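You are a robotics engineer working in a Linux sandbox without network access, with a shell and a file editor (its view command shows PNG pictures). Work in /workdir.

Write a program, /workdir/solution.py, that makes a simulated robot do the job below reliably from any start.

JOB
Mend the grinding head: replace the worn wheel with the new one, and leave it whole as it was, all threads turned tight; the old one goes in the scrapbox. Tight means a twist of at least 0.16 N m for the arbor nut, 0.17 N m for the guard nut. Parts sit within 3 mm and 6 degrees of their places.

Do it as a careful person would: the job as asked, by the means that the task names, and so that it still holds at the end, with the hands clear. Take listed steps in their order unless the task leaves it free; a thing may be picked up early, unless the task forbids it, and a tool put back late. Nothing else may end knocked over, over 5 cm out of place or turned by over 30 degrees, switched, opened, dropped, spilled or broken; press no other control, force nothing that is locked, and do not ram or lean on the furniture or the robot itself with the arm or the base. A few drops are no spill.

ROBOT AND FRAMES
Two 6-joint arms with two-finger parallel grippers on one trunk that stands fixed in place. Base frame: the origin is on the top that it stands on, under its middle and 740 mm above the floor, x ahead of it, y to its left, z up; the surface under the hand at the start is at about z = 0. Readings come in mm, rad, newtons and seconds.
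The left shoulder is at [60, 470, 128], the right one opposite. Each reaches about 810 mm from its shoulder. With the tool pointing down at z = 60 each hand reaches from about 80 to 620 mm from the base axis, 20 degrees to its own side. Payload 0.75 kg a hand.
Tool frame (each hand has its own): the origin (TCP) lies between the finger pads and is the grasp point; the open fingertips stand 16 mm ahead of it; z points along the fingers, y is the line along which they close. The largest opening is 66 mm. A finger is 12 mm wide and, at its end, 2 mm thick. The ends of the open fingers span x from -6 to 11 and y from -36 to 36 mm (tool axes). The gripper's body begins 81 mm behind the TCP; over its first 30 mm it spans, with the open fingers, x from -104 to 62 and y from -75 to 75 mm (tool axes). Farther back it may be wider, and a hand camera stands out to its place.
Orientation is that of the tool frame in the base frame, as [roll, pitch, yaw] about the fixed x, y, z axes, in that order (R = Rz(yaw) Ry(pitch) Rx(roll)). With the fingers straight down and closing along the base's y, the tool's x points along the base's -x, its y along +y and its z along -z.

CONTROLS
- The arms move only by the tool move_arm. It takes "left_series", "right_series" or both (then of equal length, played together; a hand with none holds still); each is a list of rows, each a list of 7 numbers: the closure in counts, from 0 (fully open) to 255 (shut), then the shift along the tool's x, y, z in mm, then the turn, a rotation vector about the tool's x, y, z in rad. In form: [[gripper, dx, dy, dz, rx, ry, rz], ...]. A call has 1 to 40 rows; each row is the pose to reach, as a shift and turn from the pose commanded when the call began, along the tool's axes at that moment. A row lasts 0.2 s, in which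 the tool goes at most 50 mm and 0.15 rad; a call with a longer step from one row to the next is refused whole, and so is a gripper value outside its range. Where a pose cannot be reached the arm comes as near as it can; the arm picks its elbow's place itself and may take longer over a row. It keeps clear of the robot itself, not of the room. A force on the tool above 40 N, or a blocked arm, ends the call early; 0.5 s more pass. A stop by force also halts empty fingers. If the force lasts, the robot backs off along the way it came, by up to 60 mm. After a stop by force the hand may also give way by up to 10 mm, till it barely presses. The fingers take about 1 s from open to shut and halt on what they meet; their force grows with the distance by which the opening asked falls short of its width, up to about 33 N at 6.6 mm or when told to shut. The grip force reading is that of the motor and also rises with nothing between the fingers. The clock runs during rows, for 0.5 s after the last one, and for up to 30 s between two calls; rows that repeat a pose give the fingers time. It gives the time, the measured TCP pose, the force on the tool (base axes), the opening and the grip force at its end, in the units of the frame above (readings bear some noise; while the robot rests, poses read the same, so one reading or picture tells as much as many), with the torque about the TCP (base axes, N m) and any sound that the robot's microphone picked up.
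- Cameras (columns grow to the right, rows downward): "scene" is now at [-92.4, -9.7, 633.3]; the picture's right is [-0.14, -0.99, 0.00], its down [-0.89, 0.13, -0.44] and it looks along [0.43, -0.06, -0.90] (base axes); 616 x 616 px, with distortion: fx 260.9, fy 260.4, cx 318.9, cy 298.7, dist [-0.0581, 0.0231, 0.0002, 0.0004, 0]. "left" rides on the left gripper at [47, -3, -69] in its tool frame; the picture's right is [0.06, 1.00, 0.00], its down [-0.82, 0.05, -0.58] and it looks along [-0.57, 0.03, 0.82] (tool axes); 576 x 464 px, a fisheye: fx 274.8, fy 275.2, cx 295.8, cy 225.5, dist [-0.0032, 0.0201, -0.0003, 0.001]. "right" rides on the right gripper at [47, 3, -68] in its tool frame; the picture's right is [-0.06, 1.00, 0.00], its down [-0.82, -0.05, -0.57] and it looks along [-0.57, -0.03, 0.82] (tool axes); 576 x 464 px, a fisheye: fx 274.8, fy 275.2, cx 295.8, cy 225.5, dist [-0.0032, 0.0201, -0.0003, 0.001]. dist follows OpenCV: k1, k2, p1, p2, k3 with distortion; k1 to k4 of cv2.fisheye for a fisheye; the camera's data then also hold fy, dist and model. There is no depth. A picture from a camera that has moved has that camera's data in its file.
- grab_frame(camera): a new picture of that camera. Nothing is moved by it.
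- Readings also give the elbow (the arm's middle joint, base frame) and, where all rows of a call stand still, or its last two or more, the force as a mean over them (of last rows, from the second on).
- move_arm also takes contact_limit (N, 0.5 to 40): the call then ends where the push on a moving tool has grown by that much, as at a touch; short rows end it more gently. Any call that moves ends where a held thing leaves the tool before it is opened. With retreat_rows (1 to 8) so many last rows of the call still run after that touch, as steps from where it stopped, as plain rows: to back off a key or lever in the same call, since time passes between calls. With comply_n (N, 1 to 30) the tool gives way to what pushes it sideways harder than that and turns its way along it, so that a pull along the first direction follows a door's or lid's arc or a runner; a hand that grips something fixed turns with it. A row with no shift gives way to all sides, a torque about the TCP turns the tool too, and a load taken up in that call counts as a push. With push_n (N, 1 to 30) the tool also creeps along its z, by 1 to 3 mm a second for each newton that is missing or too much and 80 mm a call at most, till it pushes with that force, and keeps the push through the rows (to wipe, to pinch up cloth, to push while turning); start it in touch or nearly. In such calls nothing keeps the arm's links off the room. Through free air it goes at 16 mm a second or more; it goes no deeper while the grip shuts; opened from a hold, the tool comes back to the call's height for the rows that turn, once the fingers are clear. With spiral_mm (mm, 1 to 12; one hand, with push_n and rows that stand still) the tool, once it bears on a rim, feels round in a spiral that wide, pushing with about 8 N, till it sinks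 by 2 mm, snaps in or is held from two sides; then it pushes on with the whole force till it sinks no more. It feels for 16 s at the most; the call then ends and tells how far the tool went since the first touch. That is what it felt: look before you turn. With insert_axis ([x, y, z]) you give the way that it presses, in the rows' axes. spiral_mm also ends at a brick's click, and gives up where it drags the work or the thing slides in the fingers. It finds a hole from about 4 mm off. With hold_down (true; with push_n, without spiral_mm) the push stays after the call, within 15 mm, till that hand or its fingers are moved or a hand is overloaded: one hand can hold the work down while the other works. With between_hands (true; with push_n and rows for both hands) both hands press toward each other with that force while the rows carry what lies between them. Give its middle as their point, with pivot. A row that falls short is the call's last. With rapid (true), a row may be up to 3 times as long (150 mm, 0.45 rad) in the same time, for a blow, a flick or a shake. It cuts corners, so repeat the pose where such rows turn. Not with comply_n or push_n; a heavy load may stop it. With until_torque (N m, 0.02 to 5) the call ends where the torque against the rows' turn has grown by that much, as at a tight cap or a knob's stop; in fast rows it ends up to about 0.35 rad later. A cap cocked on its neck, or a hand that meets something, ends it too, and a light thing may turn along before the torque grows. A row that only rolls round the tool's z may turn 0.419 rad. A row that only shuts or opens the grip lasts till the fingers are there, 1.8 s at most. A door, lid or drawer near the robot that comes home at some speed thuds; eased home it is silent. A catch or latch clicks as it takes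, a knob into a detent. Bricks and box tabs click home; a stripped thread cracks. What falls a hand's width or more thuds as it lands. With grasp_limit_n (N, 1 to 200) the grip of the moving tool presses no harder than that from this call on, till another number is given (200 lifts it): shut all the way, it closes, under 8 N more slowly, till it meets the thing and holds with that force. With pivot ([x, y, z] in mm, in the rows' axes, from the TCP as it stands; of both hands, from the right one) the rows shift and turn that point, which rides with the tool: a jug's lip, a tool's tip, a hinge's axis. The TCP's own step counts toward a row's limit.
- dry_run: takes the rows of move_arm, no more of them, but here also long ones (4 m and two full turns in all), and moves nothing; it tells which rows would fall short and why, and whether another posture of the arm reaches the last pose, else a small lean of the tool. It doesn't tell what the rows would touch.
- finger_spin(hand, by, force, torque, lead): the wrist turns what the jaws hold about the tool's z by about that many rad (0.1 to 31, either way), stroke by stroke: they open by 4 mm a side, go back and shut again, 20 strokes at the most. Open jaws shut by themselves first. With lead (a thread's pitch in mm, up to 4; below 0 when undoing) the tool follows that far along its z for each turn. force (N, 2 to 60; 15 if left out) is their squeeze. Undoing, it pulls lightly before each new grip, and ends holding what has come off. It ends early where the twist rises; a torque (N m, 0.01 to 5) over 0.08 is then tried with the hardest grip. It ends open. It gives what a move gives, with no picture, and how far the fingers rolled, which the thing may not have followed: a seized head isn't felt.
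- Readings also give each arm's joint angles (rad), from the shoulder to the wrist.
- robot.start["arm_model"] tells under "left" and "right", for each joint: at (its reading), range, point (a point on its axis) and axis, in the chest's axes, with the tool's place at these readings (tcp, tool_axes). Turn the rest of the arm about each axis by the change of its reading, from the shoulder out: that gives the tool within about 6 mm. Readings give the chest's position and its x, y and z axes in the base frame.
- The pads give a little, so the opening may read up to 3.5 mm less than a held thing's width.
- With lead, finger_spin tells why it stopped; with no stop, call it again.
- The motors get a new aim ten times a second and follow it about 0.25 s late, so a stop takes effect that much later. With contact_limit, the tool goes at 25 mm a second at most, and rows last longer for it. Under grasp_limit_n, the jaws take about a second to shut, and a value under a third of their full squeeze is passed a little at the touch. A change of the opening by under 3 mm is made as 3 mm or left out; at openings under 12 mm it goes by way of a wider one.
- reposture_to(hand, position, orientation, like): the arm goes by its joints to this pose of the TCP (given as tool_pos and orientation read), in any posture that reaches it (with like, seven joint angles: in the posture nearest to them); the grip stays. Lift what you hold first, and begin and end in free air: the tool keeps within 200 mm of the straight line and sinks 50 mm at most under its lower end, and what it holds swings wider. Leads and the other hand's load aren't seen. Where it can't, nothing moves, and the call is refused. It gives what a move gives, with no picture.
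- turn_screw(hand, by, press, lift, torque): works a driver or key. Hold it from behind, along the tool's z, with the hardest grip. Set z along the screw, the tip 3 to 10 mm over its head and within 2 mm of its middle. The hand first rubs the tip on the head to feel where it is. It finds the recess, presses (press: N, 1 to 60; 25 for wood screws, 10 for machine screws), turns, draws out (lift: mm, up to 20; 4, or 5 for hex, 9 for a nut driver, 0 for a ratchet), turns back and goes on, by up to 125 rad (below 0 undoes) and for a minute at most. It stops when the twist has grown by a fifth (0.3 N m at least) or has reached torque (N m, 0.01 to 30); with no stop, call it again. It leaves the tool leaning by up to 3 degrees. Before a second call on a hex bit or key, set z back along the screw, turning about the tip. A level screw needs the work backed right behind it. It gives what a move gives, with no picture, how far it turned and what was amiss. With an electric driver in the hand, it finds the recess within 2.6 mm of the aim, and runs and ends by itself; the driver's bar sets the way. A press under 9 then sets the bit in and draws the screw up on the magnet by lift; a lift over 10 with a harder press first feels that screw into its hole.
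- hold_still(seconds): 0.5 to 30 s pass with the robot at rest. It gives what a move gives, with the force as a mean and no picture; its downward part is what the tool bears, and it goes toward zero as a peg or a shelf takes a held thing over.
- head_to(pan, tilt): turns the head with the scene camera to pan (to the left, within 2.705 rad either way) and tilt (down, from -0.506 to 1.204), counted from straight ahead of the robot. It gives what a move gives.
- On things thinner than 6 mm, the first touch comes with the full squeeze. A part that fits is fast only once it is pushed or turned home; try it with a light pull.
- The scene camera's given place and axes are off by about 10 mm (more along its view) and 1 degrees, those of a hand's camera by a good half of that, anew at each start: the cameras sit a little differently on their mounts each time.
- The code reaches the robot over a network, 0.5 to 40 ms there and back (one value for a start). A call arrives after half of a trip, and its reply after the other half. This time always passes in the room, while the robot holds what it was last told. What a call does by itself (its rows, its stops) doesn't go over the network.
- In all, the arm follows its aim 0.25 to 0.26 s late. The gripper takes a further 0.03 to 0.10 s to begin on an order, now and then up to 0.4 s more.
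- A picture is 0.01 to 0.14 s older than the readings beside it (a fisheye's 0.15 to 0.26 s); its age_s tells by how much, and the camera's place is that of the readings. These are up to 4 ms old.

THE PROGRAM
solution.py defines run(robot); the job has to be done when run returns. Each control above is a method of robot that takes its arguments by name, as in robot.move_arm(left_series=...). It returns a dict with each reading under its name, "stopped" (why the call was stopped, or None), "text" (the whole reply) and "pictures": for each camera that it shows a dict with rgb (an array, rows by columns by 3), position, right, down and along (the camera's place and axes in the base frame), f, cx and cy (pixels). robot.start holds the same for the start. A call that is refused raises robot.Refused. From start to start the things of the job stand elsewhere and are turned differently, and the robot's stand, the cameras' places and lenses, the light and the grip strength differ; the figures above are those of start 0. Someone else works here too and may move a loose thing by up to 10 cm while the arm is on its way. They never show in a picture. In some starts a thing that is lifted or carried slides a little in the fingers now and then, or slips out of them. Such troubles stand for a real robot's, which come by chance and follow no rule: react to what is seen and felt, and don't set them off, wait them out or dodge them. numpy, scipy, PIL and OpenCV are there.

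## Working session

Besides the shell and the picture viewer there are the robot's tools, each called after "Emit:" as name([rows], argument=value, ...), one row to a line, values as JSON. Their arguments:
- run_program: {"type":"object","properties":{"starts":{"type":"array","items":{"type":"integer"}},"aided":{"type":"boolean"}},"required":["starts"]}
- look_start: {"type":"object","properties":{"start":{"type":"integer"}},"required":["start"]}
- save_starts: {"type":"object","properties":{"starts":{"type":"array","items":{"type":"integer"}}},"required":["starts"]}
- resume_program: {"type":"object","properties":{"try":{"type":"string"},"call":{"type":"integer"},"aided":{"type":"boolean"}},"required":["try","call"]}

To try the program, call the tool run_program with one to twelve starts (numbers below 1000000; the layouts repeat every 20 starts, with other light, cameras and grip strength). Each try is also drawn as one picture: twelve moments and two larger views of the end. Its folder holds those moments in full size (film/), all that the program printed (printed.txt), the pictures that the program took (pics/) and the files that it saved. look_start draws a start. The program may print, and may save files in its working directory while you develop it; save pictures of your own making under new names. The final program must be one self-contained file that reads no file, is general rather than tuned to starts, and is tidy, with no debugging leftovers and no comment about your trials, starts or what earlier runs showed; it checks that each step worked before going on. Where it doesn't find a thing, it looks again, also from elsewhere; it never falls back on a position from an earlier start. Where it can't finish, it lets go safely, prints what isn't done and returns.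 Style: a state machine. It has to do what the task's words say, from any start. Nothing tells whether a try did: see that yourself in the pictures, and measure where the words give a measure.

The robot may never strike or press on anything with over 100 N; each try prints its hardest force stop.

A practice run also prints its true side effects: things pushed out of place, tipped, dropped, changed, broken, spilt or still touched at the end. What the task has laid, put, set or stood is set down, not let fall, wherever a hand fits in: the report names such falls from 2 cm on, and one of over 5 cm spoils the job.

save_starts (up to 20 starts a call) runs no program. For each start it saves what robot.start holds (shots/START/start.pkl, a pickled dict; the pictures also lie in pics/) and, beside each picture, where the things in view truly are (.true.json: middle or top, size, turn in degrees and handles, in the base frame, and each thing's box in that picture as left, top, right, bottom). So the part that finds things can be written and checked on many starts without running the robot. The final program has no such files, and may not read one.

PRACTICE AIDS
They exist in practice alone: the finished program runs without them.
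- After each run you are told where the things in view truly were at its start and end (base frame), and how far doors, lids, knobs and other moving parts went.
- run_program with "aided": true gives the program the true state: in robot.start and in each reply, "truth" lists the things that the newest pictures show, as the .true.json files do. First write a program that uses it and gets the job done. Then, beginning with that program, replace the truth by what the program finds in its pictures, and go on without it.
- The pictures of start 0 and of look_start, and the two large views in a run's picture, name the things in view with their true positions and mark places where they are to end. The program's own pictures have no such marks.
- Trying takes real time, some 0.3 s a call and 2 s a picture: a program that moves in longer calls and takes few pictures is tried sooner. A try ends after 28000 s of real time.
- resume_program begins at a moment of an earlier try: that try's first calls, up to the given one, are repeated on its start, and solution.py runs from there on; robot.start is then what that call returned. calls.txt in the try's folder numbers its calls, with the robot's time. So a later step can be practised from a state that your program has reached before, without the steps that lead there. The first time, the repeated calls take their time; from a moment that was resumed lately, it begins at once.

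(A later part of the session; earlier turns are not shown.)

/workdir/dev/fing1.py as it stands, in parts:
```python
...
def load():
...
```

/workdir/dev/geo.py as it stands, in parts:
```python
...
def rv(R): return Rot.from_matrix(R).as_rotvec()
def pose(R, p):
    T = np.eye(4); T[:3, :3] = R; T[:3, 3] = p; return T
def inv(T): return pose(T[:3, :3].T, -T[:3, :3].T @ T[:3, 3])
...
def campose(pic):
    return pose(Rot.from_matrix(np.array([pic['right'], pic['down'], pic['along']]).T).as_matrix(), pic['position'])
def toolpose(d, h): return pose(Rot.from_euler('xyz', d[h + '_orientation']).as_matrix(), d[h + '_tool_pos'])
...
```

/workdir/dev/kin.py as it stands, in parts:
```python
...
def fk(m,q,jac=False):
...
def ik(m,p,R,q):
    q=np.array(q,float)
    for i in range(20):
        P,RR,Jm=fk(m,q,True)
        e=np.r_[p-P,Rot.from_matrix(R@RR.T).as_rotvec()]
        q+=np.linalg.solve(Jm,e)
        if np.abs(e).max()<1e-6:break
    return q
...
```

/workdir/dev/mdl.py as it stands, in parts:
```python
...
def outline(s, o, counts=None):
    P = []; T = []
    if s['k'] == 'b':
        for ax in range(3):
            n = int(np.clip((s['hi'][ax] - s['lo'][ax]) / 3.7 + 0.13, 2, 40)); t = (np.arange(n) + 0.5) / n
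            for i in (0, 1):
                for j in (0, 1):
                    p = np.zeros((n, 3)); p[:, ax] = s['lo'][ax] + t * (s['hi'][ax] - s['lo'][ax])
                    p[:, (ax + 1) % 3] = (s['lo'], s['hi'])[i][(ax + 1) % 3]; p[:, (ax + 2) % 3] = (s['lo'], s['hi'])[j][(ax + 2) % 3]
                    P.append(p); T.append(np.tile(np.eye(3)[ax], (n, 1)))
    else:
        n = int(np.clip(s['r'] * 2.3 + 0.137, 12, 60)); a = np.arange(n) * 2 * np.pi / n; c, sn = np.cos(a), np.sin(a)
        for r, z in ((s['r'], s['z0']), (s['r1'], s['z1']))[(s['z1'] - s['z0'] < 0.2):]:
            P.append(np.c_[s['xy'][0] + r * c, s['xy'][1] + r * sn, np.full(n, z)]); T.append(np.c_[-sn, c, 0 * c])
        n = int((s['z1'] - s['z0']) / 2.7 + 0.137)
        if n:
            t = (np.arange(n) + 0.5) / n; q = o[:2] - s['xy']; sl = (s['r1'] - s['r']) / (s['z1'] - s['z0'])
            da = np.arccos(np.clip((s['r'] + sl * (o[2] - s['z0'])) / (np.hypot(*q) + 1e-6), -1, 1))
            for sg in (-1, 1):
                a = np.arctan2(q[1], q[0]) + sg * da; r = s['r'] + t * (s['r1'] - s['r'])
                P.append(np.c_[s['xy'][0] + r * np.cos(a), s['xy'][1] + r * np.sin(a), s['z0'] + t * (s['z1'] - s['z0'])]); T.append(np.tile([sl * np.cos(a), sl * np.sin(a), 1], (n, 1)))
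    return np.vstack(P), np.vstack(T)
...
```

View /workdir/view/a.png

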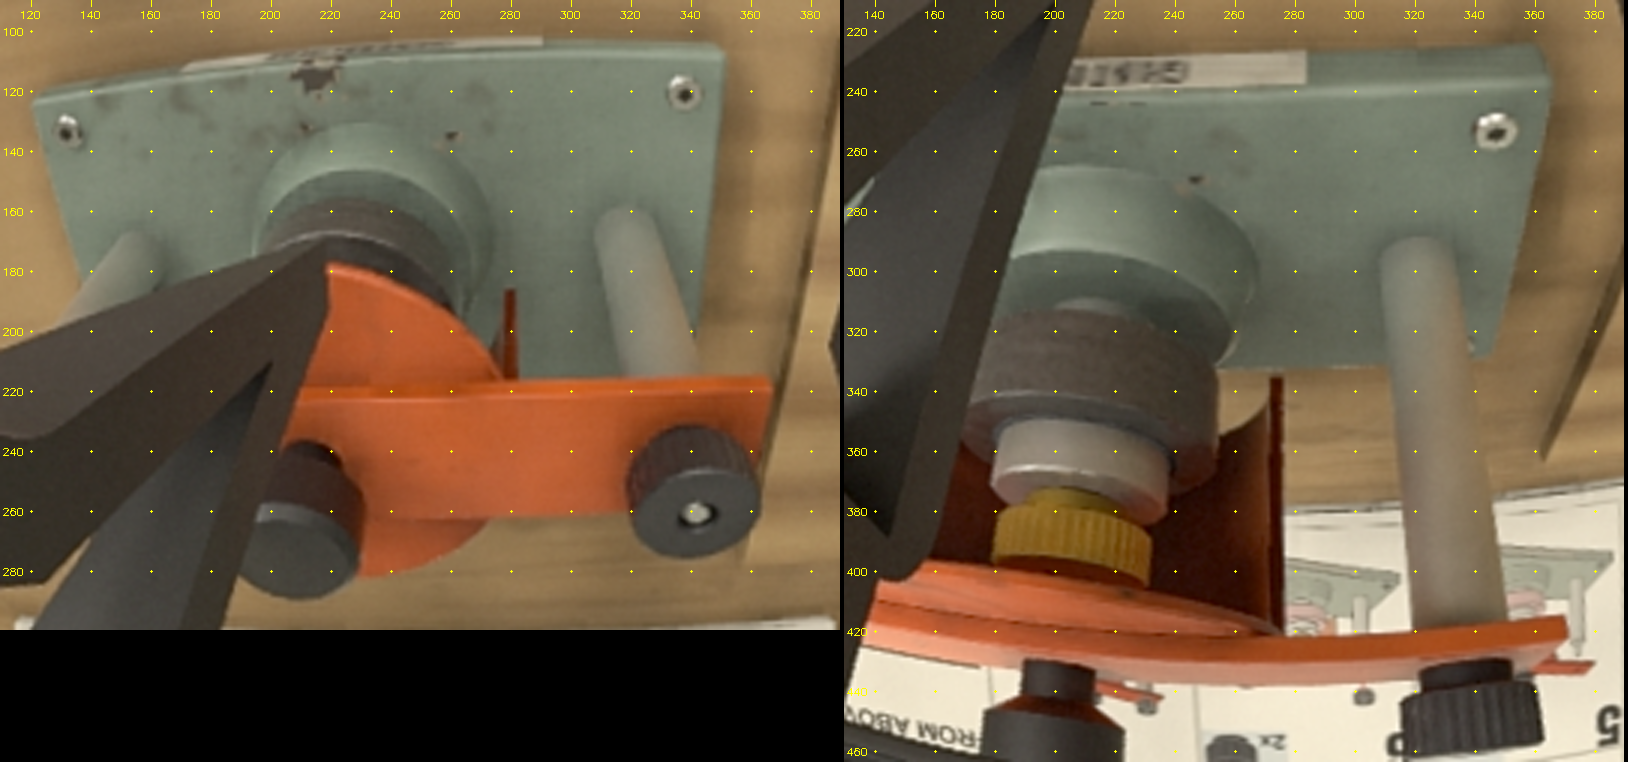

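```bash
cd /workdir; sed -i "s|\[(s\['z1'\] - s\['z0'\] < 0.2):\]|[int(s['z1'] - s['z0'] < 0.2):]|" dev/mdl.py; sed -i "/print(\[round(v\['q'\],2) for v in V\])/d" dev/ba1.py; time python3 dev/ba1.py > view/ba1.txt; head -49 view/ba1.txt
```

```text
0 84 0.5845768451690674
1 84 0.28104446828365326
2 84 0.22913086414337158
3 84 0.21458196640014648
4 84 0.21131457388401031
5 84 0.2105707824230194
{'px': 54.26, 'py': 98.95, 'ph': 13.69, 'sx': 43.24, 'sy': 88.21, 'sr': 4.52, 'sh': 1.74, 'pr': 8.89, 'bx': 15.84, 'bz': 104.93, 'by': 90.0, 'dr': 41.76, 'dz': 102.17, 'kr': 12.73, 'kz': 120.94, 'kt': 133.67, 'nr': 12.18, 'nz': 115.91, 'nt': 126.32, 'cr': 8.29, 'h0': 36.0, 'h1': 32.05, 'hz': 34.02, 'wr': 27.44, 'w0': 44.57, 'w1': 64.54, 'fr': 18.24, 'f1': 75.04, 'ar': 14.53, 'a0': 81.08, 'a1': 91.0, 'kn': 6.72}
0/left_00 0.87 dp [ 2.77 -0.31  1.16] dr [ 2.07 -4.09 -3.33] sd [0.35 0.29 0.25 0.1  0.1  0.06]
0/left_01 0.81 dp [ 3.81 -1.13  1.29] dr [ 2.23 -3.96 -3.49] sd [0.32 0.27 0.3  0.1  0.1  0.06]
0/left_02 0.81 dp [ 3.71 -0.29  1.38] dr [ 2.3  -3.83 -3.96] sd [0.27 0.22 0.25 0.09 0.1  0.05]
0/left_03 0.85 dp [ 4.25 -1.62  1.16] dr [ 2.57 -3.87 -3.76] sd [0.28 0.3  0.21 0.13 0.13 0.1 ]
0/left_04 0.81 dp [4.2  0.7  1.17] dr [ 2.21 -3.73 -3.87] sd [0.31 0.36 0.38 0.14 0.12 0.11]
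0/left_05 0.76 dp [5.28 0.99 1.47] dr [ 2.37 -3.57 -3.86] sd [0.27 0.34 0.26 0.12 0.09 0.07]
0/left_06 0.76 dp [ 3.99 -1.3   0.93] dr [ 1.61 -3.86 -3.89] sd [0.47 0.59 0.4  0.19 0.13 0.09]
0/left_07 0.75 dp [ 3.83 -1.49  1.19] dr [ 0.9  -4.22 -3.89] sd [0.7  0.66 0.32 0.17 0.17 0.1 ]
0/left_08 0.58 dp [ 2.12 -1.97  0.88] dr [ 0.82 -4.37 -4.69] sd [1.05 0.57 0.43 0.17 0.28 0.2 ]
0/left_09 0.69 dp [ 2.19 -2.48  0.03] dr [ 0.71 -4.06 -5.41] sd [0.85 0.78 0.34 0.26 0.24 0.14]
0/left_10 0.8 dp [ 5.02 -0.86  0.63] dr [ 0.89 -4.09 -4.06] sd [0.67 0.79 0.44 0.2  0.16 0.11]
0/left_11 0.67 dp [6.42 2.33 1.04] dr [ 2.86 -3.25 -3.91] sd [0.47 0.6  0.48 0.15 0.11 0.1 ]
0/left_12 0.74 dp [5.92 2.36 1.33] dr [ 2.62 -3.09 -4.6 ] sd [0.36 0.45 0.39 0.12 0.09 0.09]
0/left_13 0.81 dp [5.02 1.94 0.72] dr [ 2.64 -3.5  -3.75] sd [0.55 0.41 0.47 0.1  0.15 0.12]
0/right_00 0.86 dp [-0.32 -4.16 -2.37] dr [-1.54 -1.41 -1.68] sd [0.31 0.26 0.22 0.1  0.1  0.06]
0/right_01 0.83 dp [ 1.49 -1.35 -0.79] dr [-1.56 -1.64 -1.67] sd [0.29 0.24 0.27 0.09 0.1  0.06]
0/right_02 0.81 dp [ 1.57 -2.6  -1.01] dr [-1.67 -1.47 -1.56] sd [0.23 0.18 0.21 0.09 0.1  0.06]
0/right_03 0.96 dp [ 1.95 -3.46 -0.83] dr [-1.62 -1.38 -2.15] sd [0.24 0.26 0.31 0.12 0.11 0.12]
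0/right_04 0.78 dp [ 2.05 -1.56 -0.9 ] dr [-1.85 -1.34 -1.39] sd [0.25 0.25 0.24 0.14 0.15 0.1 ]
0/right_05 0.93 dp [ 2.84 -4.08 -0.39] dr [-1.77 -1.18 -1.54] sd [0.21 0.22 0.19 0.08 0.08 0.06]
0/right_06 0.69 dp [ 2.26 -2.73 -1.61] dr [-1.5  -1.51 -1.36] sd [0.48 0.62 0.42 0.21 0.14 0.09]
0/right_07 0.76 dp [ 1.6  -3.2  -2.01] dr [-1.38 -1.88 -1.5 ] sd [0.68 0.6  0.31 0.17 0.17 0.12]
0/right_08 0.66 dp [ 1.93 -2.62 -2.03] dr [-1.39 -1.81 -1.42] sd [0.97 0.52 0.42 0.18 0.25 0.21]
0/right_09 0.62 dp [ 2.71 -3.45 -4.18] dr [-1.15 -2.43 -0.68] sd [0.93 0.83 0.66 0.31 0.3  0.21]
0/right_10 0.83 dp [ 2.05 -3.59 -3.12] dr [-1.2  -1.77 -1.24] sd [0.65 0.87 0.45 0.23 0.16 0.11]
0/right_11 0.85 dp [ 2.88 -3.81 -0.82] dr [-1.62 -1.14 -1.35] sd [0.42 0.47 0.37 0.11 0.1  0.08]
0/right_12 0.83 dp [ 3.33 -4.27 -0.61] dr [-1.48 -0.89 -1.12] sd [0.36 0.46 0.31 0.13 0.09 0.1 ]
0/right_13 0.81 dp [ 1.14 -2.71 -0.25] dr [-2.04 -1.38 -1.42] sd [0.48 0.36 0.46 0.1  0.16 0.12]
11/left_00 0.85 dp [ 3.39 -0.28  1.95] dr [ 2.11 -4.14  1.06] sd [0.32 0.25 0.24 0.1  0.1  0.06]
11/left_01 0.82 dp [ 4.   -0.05  1.86] dr [ 2.21 -4.03  0.67] sd [0.3  0.24 0.27 0.09 0.1  0.06]
11/left_02 0.82 dp [4.11 0.29 1.86] dr [ 2.19 -3.96  0.06] sd [0.24 0.19 0.22 0.09 0.1  0.05]
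11/left_03 0.82 dp [ 4.58 -0.88  1.41] dr [ 2.46 -4.04  0.21] sd [0.29 0.28 0.21 0.14 0.15 0.11]
11/left_04 0.89 dp [4.65 1.28 1.68] dr [ 2.31 -4.01  0.25] sd [0.23 0.27 0.35 0.11 0.09 0.1 ]
11/left_05 0.83 dp [5.71 1.68 2.05] dr [ 2.51 -3.93  0.18] sd [0.25 0.29 0.23 0.1  0.09 0.07]
11/left_06 0.76 dp [ 4.73 -0.38  1.68] dr [ 1.6  -4.11  0.24] sd [0.4  0.44 0.31 0.15 0.11 0.07]
11/left_07 0.83 dp [ 4.1  -0.61  1.93] dr [ 0.92 -4.41  0.23] sd [0.58 0.6  0.28 0.16 0.14 0.09]
11/left_08 0.69 dp [ 2.88 -1.33  1.86] dr [ 0.89 -4.45 -0.45] sd [0.78 0.48 0.37 0.16 0.2  0.16]
11/left_09 0.71 dp [ 2.57 -1.71  1.21] dr [ 0.82 -4.42 -1.59] sd [1.01 0.89 0.46 0.31 0.3  0.17]
11/left_10 0.84 dp [ 5.08 -0.8   1.2 ] dr [ 0.94 -4.44 -0.  ] sd [0.63 0.83 0.42 0.21 0.15 0.1 ]
11/left_11 0.75 dp [6.9  2.96 0.93] dr [ 2.7  -3.78  0.03] sd [0.46 0.57 0.44 0.14 0.11 0.1 ]
11/left_12 0.78 dp [6.18 2.56 1.47] dr [ 2.5  -3.27 -0.77] sd [0.33 0.44 0.34 0.12 0.09 0.1 ]
11/left_13 0.72 dp [5.31 2.46 1.48] dr [ 2.7  -3.83  0.12] sd [0.57 0.4  0.56 0.11 0.19 0.13]
real	1m18.861s
user	1m18.651s
sys	0m0.244s
```

View /workdir/view/a.png

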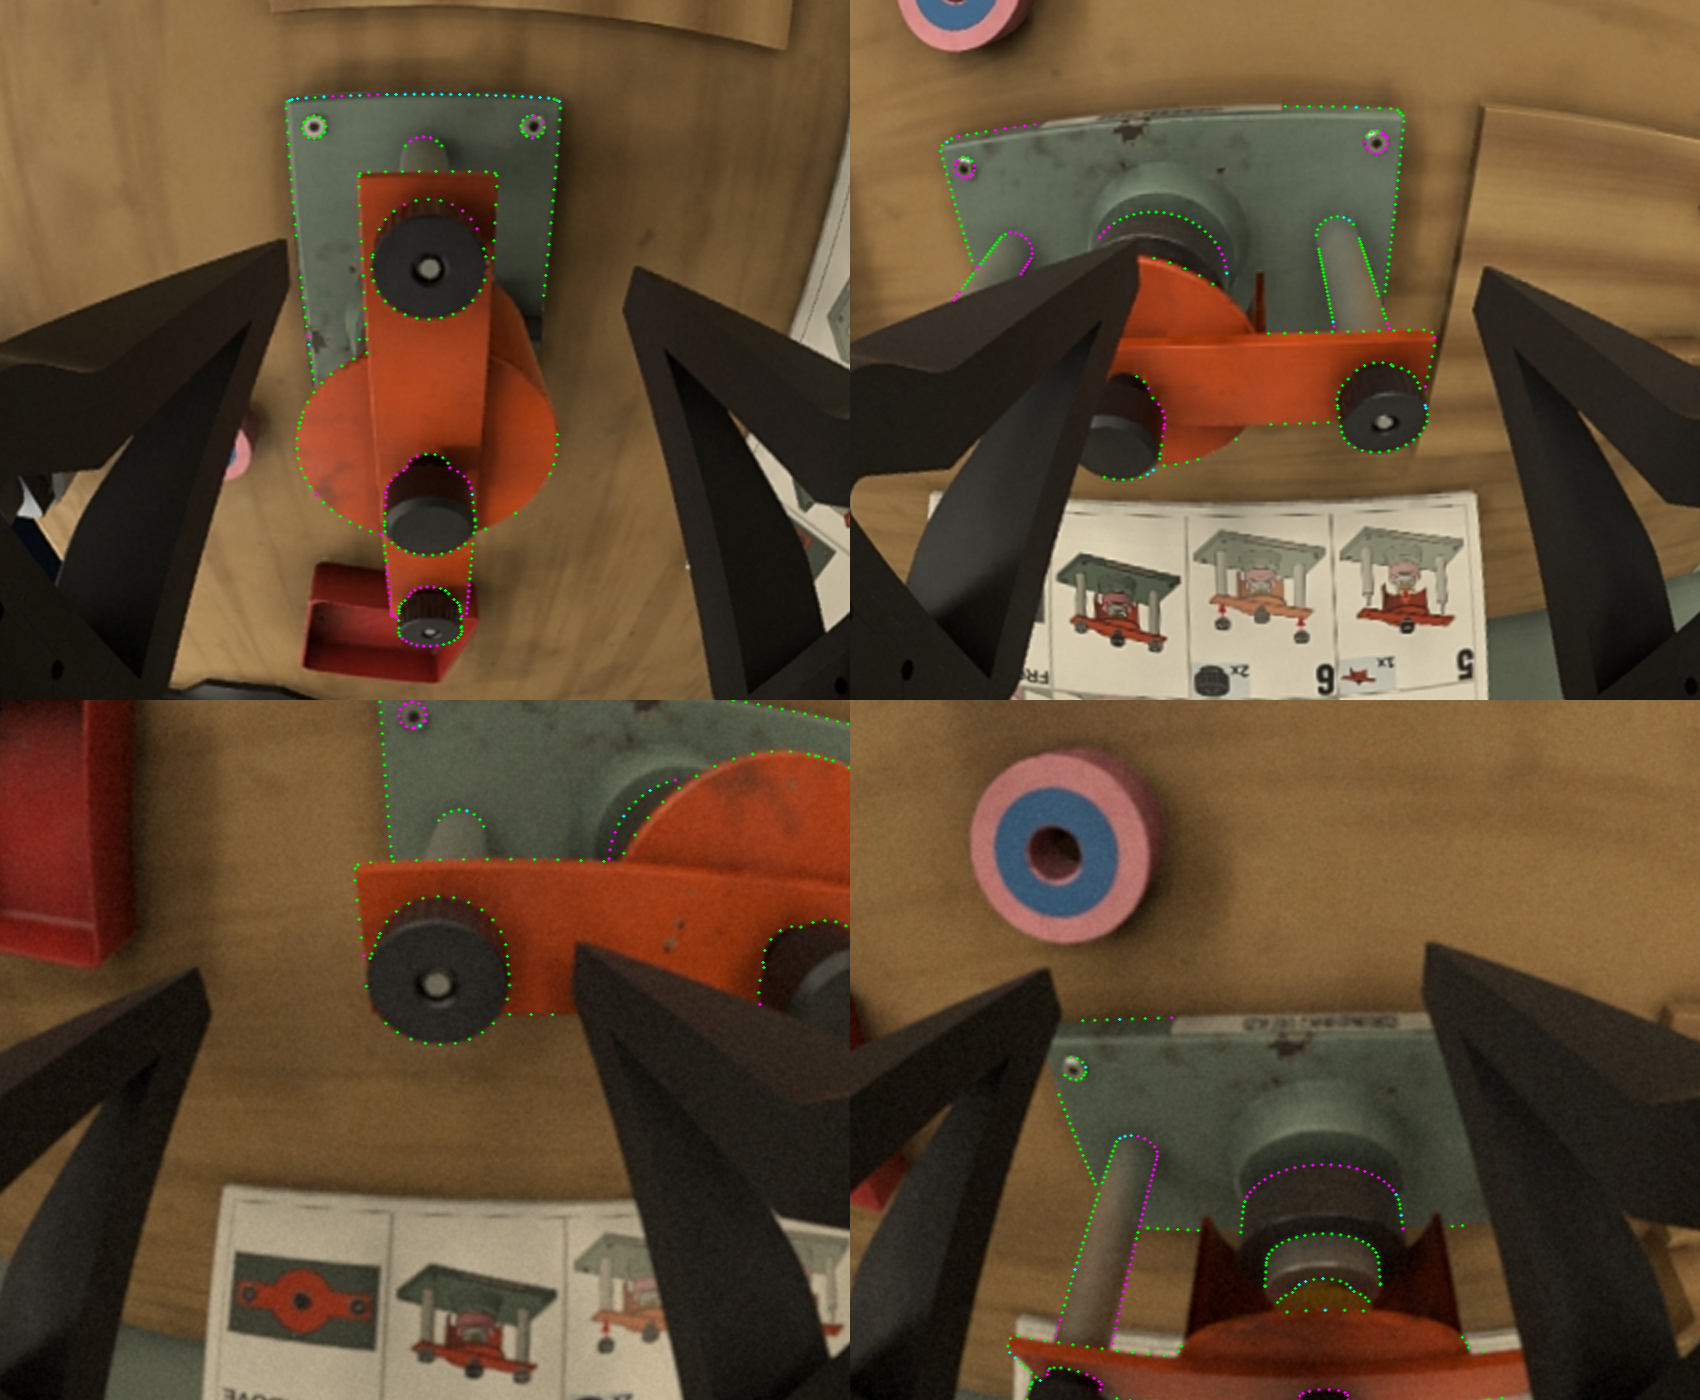

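```bash
cd /workdir; cat > dev/err1.py <<'EOF'
from mdl import *
from kin import fk,J
D,V=pickle.load(open('dev/ba1.pkl','rb'))
# error model: joint offsets + gravity flex + backlash sign, plus a common tool-frame offset
rows=[]
for s in(0,11,15):
  st=pickle.load(open(f'shots/{s}/start.pkl','rb')); log=pickle.load(open(f'runs/003_start{s}/log.pkl','rb'))
  for h in('left','right'):
    m=st['arm_model'][h]; W=[v for v in V if v['s']==s and v['h']==h]; A=[];b=[];Wt=[]
    for v in W:
        d=pickle.load(open(v['f'],'rb')); q=np.array(d[h+'_joint angles'])[J]; p,R,Jm=fk(m,q,True)
        Tt=v['C']@inv(v['M']); Tr=v['C0']@inv(v['M'])
        e=np.r_[Tt[:3,3]-Tr[:3,3],rv(Tt[:3,:3]@Tr[:3,:3].T)]
        g=Jm[2]/500
        T6=np.zeros((6,6)); T6[:3,:3]=R; T6[3:,3:]=R
        B=np.zeros((6,6)); B[:3,:3]=np.eye(3); B[3:,3:]=np.eye(3); B[:3,3:]=np.cross(np.eye(3),p).T
        A.append(np.c_[Jm,(Jm*g)[:,1:3],T6[:,:5],B[:,:3]]); b.append(e)
    A=np.array(A);b=np.array(b); w=np.array([1,1,1,300,300,300])/0.5
    for name,pr in (('offs',[.05]*6+[1e-6]*2+[1e-6]*5+[1e-6]*3),('+flex+tool',[.05]*6+[.02]*2+[2,2,2,.01,.01]+[1e-6]*3),('all',[.05]*6+[.02]*2+[2,2,2,.05,.05]+[10]*3)):
        Aw=(A*w[None,:,None]).reshape(-1,A.shape[2]); x=np.linalg.solve(Aw.T@Aw+np.diag(1/np.array(pr)**2),Aw.T@(b*w).ravel()); r=b-A@x
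        print(s,h,name,'rms',r.std(0)*[1,1,1,57,57,57],'x',x*np.r_[[57.3]*8,1,1,1,57.3,57.3,1,1,1])
EOF
python3 dev/err1.py
```

```text
0 left offs rms [0.59 0.77 0.42 0.13 0.17 0.1 ] x [ 1.79  0.37 -0.7  -4.53  0.34 -1.2   0.   -0.    0.   -0.    0.    0.   -0.   -0.   -0.   -0.  ]
0 left +flex+tool rms [0.43 0.44 0.39 0.12 0.14 0.1 ] x [ 1.7   0.85 -1.18 -4.55  0.39 -1.3   0.41 -0.65  1.08 -0.13 -0.5   0.13 -0.08  0.   -0.    0.  ]
0 left all rms [0.39 0.37 0.37 0.11 0.14 0.1 ] x [ 1.75  0.1  -0.64 -4.56  0.43 -1.24  0.03 -0.49  1.43  0.05 -0.43  0.15 -0.08  1.57 -2.24 -0.76]
0 right offs rms [0.74 0.9  1.02 0.14 0.25 0.27] x [ 0.44  0.33 -0.24 -1.92  0.89  2.   -0.    0.    0.   -0.    0.   -0.   -0.    0.   -0.   -0.  ]
0 right +flex+tool rms [0.43 0.73 0.97 0.13 0.2  0.26] x [ 0.32  0.6  -0.2  -1.8   1.15  1.88  0.03  0.7   1.18 -0.17 -0.16 -0.07 -0.25  0.   -0.   -0.  ]
0 right all rms [0.42 0.57 0.96 0.13 0.2  0.26] x [ 0.81 -0.12 -0.01 -1.79  1.5   2.36 -0.29  0.9   1.28  0.25 -0.13 -0.08 -0.24  4.63 -0.19 -3.09]
11 left offs rms [0.63 0.79 0.47 0.13 0.15 0.12] x [ 1.55  0.34 -0.8  -4.59  0.61  2.41  0.   -0.    0.   -0.   -0.    0.    0.    0.   -0.    0.  ]
11 left +flex+tool rms [0.43 0.32 0.36 0.11 0.14 0.11] x [ 1.46  0.97 -1.16 -4.64  0.42  2.33  0.54 -0.76  1.22 -0.15 -1.67  0.09  0.01  0.   -0.    0.  ]
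11 left all rms [0.42 0.25 0.3  0.1  0.14 0.11] x [ 1.49  0.15 -0.55 -4.66  0.34  2.36  0.16 -0.72  1.51  0.13 -0.29  0.12  0.01  1.35 -2.63  0.69]
11 right offs rms [0.64 1.13 0.73 0.21 0.24 0.14] x [ 0.75 -1.    1.1   0.09 -2.21  1.24 -0.   -0.    0.    0.    0.   -0.   -0.   -0.   -0.   -0.  ]
11 right +flex+tool rms [0.57 0.62 0.57 0.16 0.2  0.13] x [ 0.69 -1.33 -0.21 -0.04 -1.39  1.19 -0.5  -0.96  1.32  0.34  3.06 -0.31  0.   -0.   -0.   -0.  ]
11 right all rms [0.43 0.52 0.49 0.17 0.2  0.13] x [ 0.26 -0.22 -0.78 -0.04 -1.51  0.75 -0.01 -0.93  1.03  0.23 -0.36 -0.28 -0.01 -4.56 -1.76 -1.13]
15 left offs rms [0.86 1.26 0.96 0.15 0.26 0.11] x [ 0.08 -0.95  0.94  1.76 -1.54 -4.55 -0.   -0.    0.   -0.    0.    0.   -0.   -0.    0.   -0.  ]
15 left +flex+tool rms [0.51 0.57 0.87 0.1  0.19 0.11] x [-0.1  -1.34 -0.19  1.76 -0.61 -4.73 -0.63 -0.52  1.86 -0.22  3.46  0.26 -0.16 -0.    0.   -0.  ]
15 left all rms [0.37 0.5  0.85 0.11 0.19 0.11] x [-0.44 -0.88 -0.42  1.76 -0.53 -5.06 -0.42 -0.26  1.69 -0.04 -0.44  0.24 -0.16 -2.89  0.85 -3.8 ]
15 right offs rms [0.97 0.87 0.71 0.21 0.26 0.16] x [-0.83 -0.15 -0.11  0.56  1.75 -0.45  0.   -0.    0.   -0.   -0.   -0.    0.    0.   -0.    0.  ]
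15 right +flex+tool rms [0.55 0.72 0.75 0.17 0.25 0.15] x [-0.83  0.09 -0.37  0.45  1.61 -0.43 -0.06 -0.38  1.02 -0.77 -2.02 -0.23  0.06  0.   -0.    0.  ]
15 right all rms [0.3  0.32 0.73 0.16 0.25 0.15] x [ 0.03 -0.49 -0.47  0.47  2.03  0.42 -0.35 -0.43  1.12  0.13 -0.25 -0.24  0.07  6.93 -1.1  -1.1 ]
```

```bash
cd /workdir; cat > dev/fr1.py <<'EOF'
from kin import *
for s in(0,11,15):
  st=pickle.load(open(f'shots/{s}/start.pkl','rb')); log=pickle.load(open(f'runs/003_start{s}/log.pkl','rb'))
  for hand in('left','right'):
    m=st['arm_model'][hand]; S=[];DQ=[];G=[];qp=None;F=[]
    for h,tag,(c,C),d in log:
        if h!=hand: continue
        q0=np.array(d[h+'_joint angles'])[J]; qc=ik(m,c,C,q0); p,R,Jm=fk(m,q0,True)
        if qp is not None and tag in('rand',) and np.abs(qc-q0).max()<0.08: S.append(qc-q0);DQ.append(q0-qp);G.append(Jm[2]);F.append(Jm.T@np.r_[np.array(d[h+'_contact_force'])/1000,d[h+'_torque']])
        qp=q0
    S=np.array(S)*1000;DQ=np.array(DQ)*1000;F=np.array(F)
    if len(S)<8: print(s,hand,'few');continue
    up=[np.median(S[DQ[:,j]>20,j]) for j in range(6)];dn=[np.median(S[DQ[:,j]<-20,j]) for j in range(6)]
    print(s,hand,'up',np.round(up),'dn',np.round(dn),'sd',np.round([np.r_[S[DQ[:,j]>20,j]-up[j],S[DQ[:,j]<-20,j]-dn[j]].std() for j in range(6)]),'k',np.round([np.polyfit(S[:,j]/1000,F[:,j],1)[0] for j in range(6)]),'t0',np.round([np.polyfit(S[:,j]/1000,F[:,j],1)[1] for j in range(6)],2))
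EOF
python3 dev/fr1.py; cat > dev/err2.py <<'EOF'
from mdl import *
from kin import fk,J,ik
D,V=pickle.load(open('dev/ba1.pkl','rb'))
import fing1
G=fing1.load(); M0={g['h']:g['M0'] for g in G}
for mode in('tool','cam','joints','toolpos+camrot'):
  rs=[]
  for s in(0,11,15):
   st=pickle.load(open(f'shots/{s}/start.pkl','rb'))
   for h in('left','right'):
    m=st['arm_model'][h]; W=[v for v in V if v['s']==s and v['h']==h and v['f'][-6:-4] not in('08','09')]; A=[];b=[]
    for v in W:
        d=pickle.load(open(v['f'],'rb')); q=np.array(d[h+'_joint angles'])[J]; p,R,Jm=fk(m,q,True)
        Tt=v['C']@inv(v['M']); off=v['C0']@inv(v['M'])@inv(toolpose(d,h)); cp=campose(d['pic'])@inv(M0[h])
        Tr=off@{'tool':toolpose(d,h),'cam':cp,'joints':pose(R,p),'toolpos+camrot':pose(cp[:3,:3],toolpose(d,h)[:3,3])}[mode]
        e=np.r_[Tt[:3,3]-Tr[:3,3],rv(Tt[:3,:3]@Tr[:3,:3].T)]; g=Jm[2]/500
        T6=np.zeros((6,6)); T6[:3,:3]=R; T6[3:,3:]=R
        A.append(np.c_[Jm,(Jm*g)[:,1:3],T6[:,:5],np.eye(6)[:,:3]]); b.append(e)
    A=np.array(A);b=np.array(b); w=np.array([1,1,1,300,300,300])/0.5; pr=[.05]*6+[.02]*2+[2,2,2,.05,.05]+[10]*3
    Aw=(A*w[None,:,None]).reshape(-1,A.shape[2]); x=np.linalg.solve(Aw.T@Aw+np.diag(1/np.array(pr)**2),Aw.T@(b*w).ravel()); rs.append(b-A@x)
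  print(mode,np.vstack(rs).std(0)*[1,1,1,57,57,57])
EOF
python3 dev/err2.py | tail -4; head -3 runs/003_start0/printed.txt | cut -c1-200; grep -n "right t" runs/003_start0/printed.txt | sed -n '2,4p'
```

```text
0 left up [ 2. -0. -1.  4.  5.  4.] dn [ -3. -34. -21.  -4.  -5.  -2.] sd [3. 2. 5. 2. 4. 2.] k [-12.   6. -97.  -0.  29.  -2.] t0 [-0.06  0.14 -0.79 -0.02 -0.05  0.  ]
0 right up [ 3. -4.  3.  3.  5.  7.] dn [ -3. -47. -15.  -4.  -5.  -5.] sd [2. 4. 8. 2. 6. 3.] k [-12.  20. -91.  -7. 116.  -1.] t0 [-0.09  0.7  -0.63 -0.03 -0.03 -0.01]
11 left up [ 2.  1. -2.  2.  5.  2.] dn [ -3. -37. -24.  -2.  -2.  -2.] sd [2. 5. 7. 3. 4. 3.] k [  5.   4. -84.  -1.  67.  -4.] t0 [ 0.01  0.03 -0.78  0.   -0.17 -0.  ]
11 right up [ 4. -2. -1.  1.  3.  6.] dn [ -2. -39. -19.  -1.  -5.  -4.] sd [2. 3. 6. 3. 3. 3.] k [   3.   15. -121.   -4.  110.   -1.] t0 [-0.04  0.5  -0.85 -0.03 -0.01 -0.01]
15 left up [ 3. -3. -2.  2.  4.  5.] dn [ -3. -36. -13.  -3.  -5.  -3.] sd [3. 3. 5. 2. 4. 3.] k [ -23.   -1. -110.   -1.   20.   -2.] t0 [ 0.02 -0.02 -0.85  0.02 -0.12 -0.  ]
15 right up [ 2. -4.  3.  2.  8.  3.] dn [ -3. -38. -19.  -2.  -5.  -5.] sd [4. 4. 7. 2. 5. 4.] k [-10.  14. -83.  -4.  60.   0.] t0 [-0.05  0.45 -0.59 -0.01 -0.11  0.  ]
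tool [0.28 0.44 0.5  0.11 0.11 0.15]
cam [0.29 0.46 0.47 0.12 0.1  0.15]
joints [0.37 0.47 0.53 0.13 0.11 0.16]
toolpos+camrot [0.28 0.44 0.5  0.12 0.1  0.15]
sync right t 2.2 p [ 251.7 -297.9  244.6] p-cmd [ 1.7  2.1 -5.4] rot err deg [-0.89  0.92 -0.2 ] F [2.0, 2.8, 2.3] T [-0.08, 0.07, -0.04] open 65.9 0.0 stop None
t: 2.2
left_tool_pos: [311.1, 170.2, 285.4]
113:sync right t 117.4 p [255.  -11.  193.3] p-cmd [ 0.  -2.  -6.7] rot err deg [-0.72  0.29 -0.09] F [-2.1, -5.5, -3.5] T [0.1, -0.04, 0.03] open 65.9 0.0 stop None
114: right t 118.2 p [255.7  -9.4 193.2] p-cmd [-1.3 -0.4 -6.8] rot err deg [-0.72  0.23 -0.09] F [-1.7, -4.7, -1.8] T [0.01, -0.02, -0.05] open 65.9 0.0 stop None
115: right t 118.8 p [256.6  -9.3 193.2] p-cmd [-2.4 -0.3 -6.8] rot err deg [-0.72  0.29 -0.2 ] F [-2.4, -5.0, -1.7] T [0.15, -0.07, -0.03] open 65.9 0.1 stop None
```

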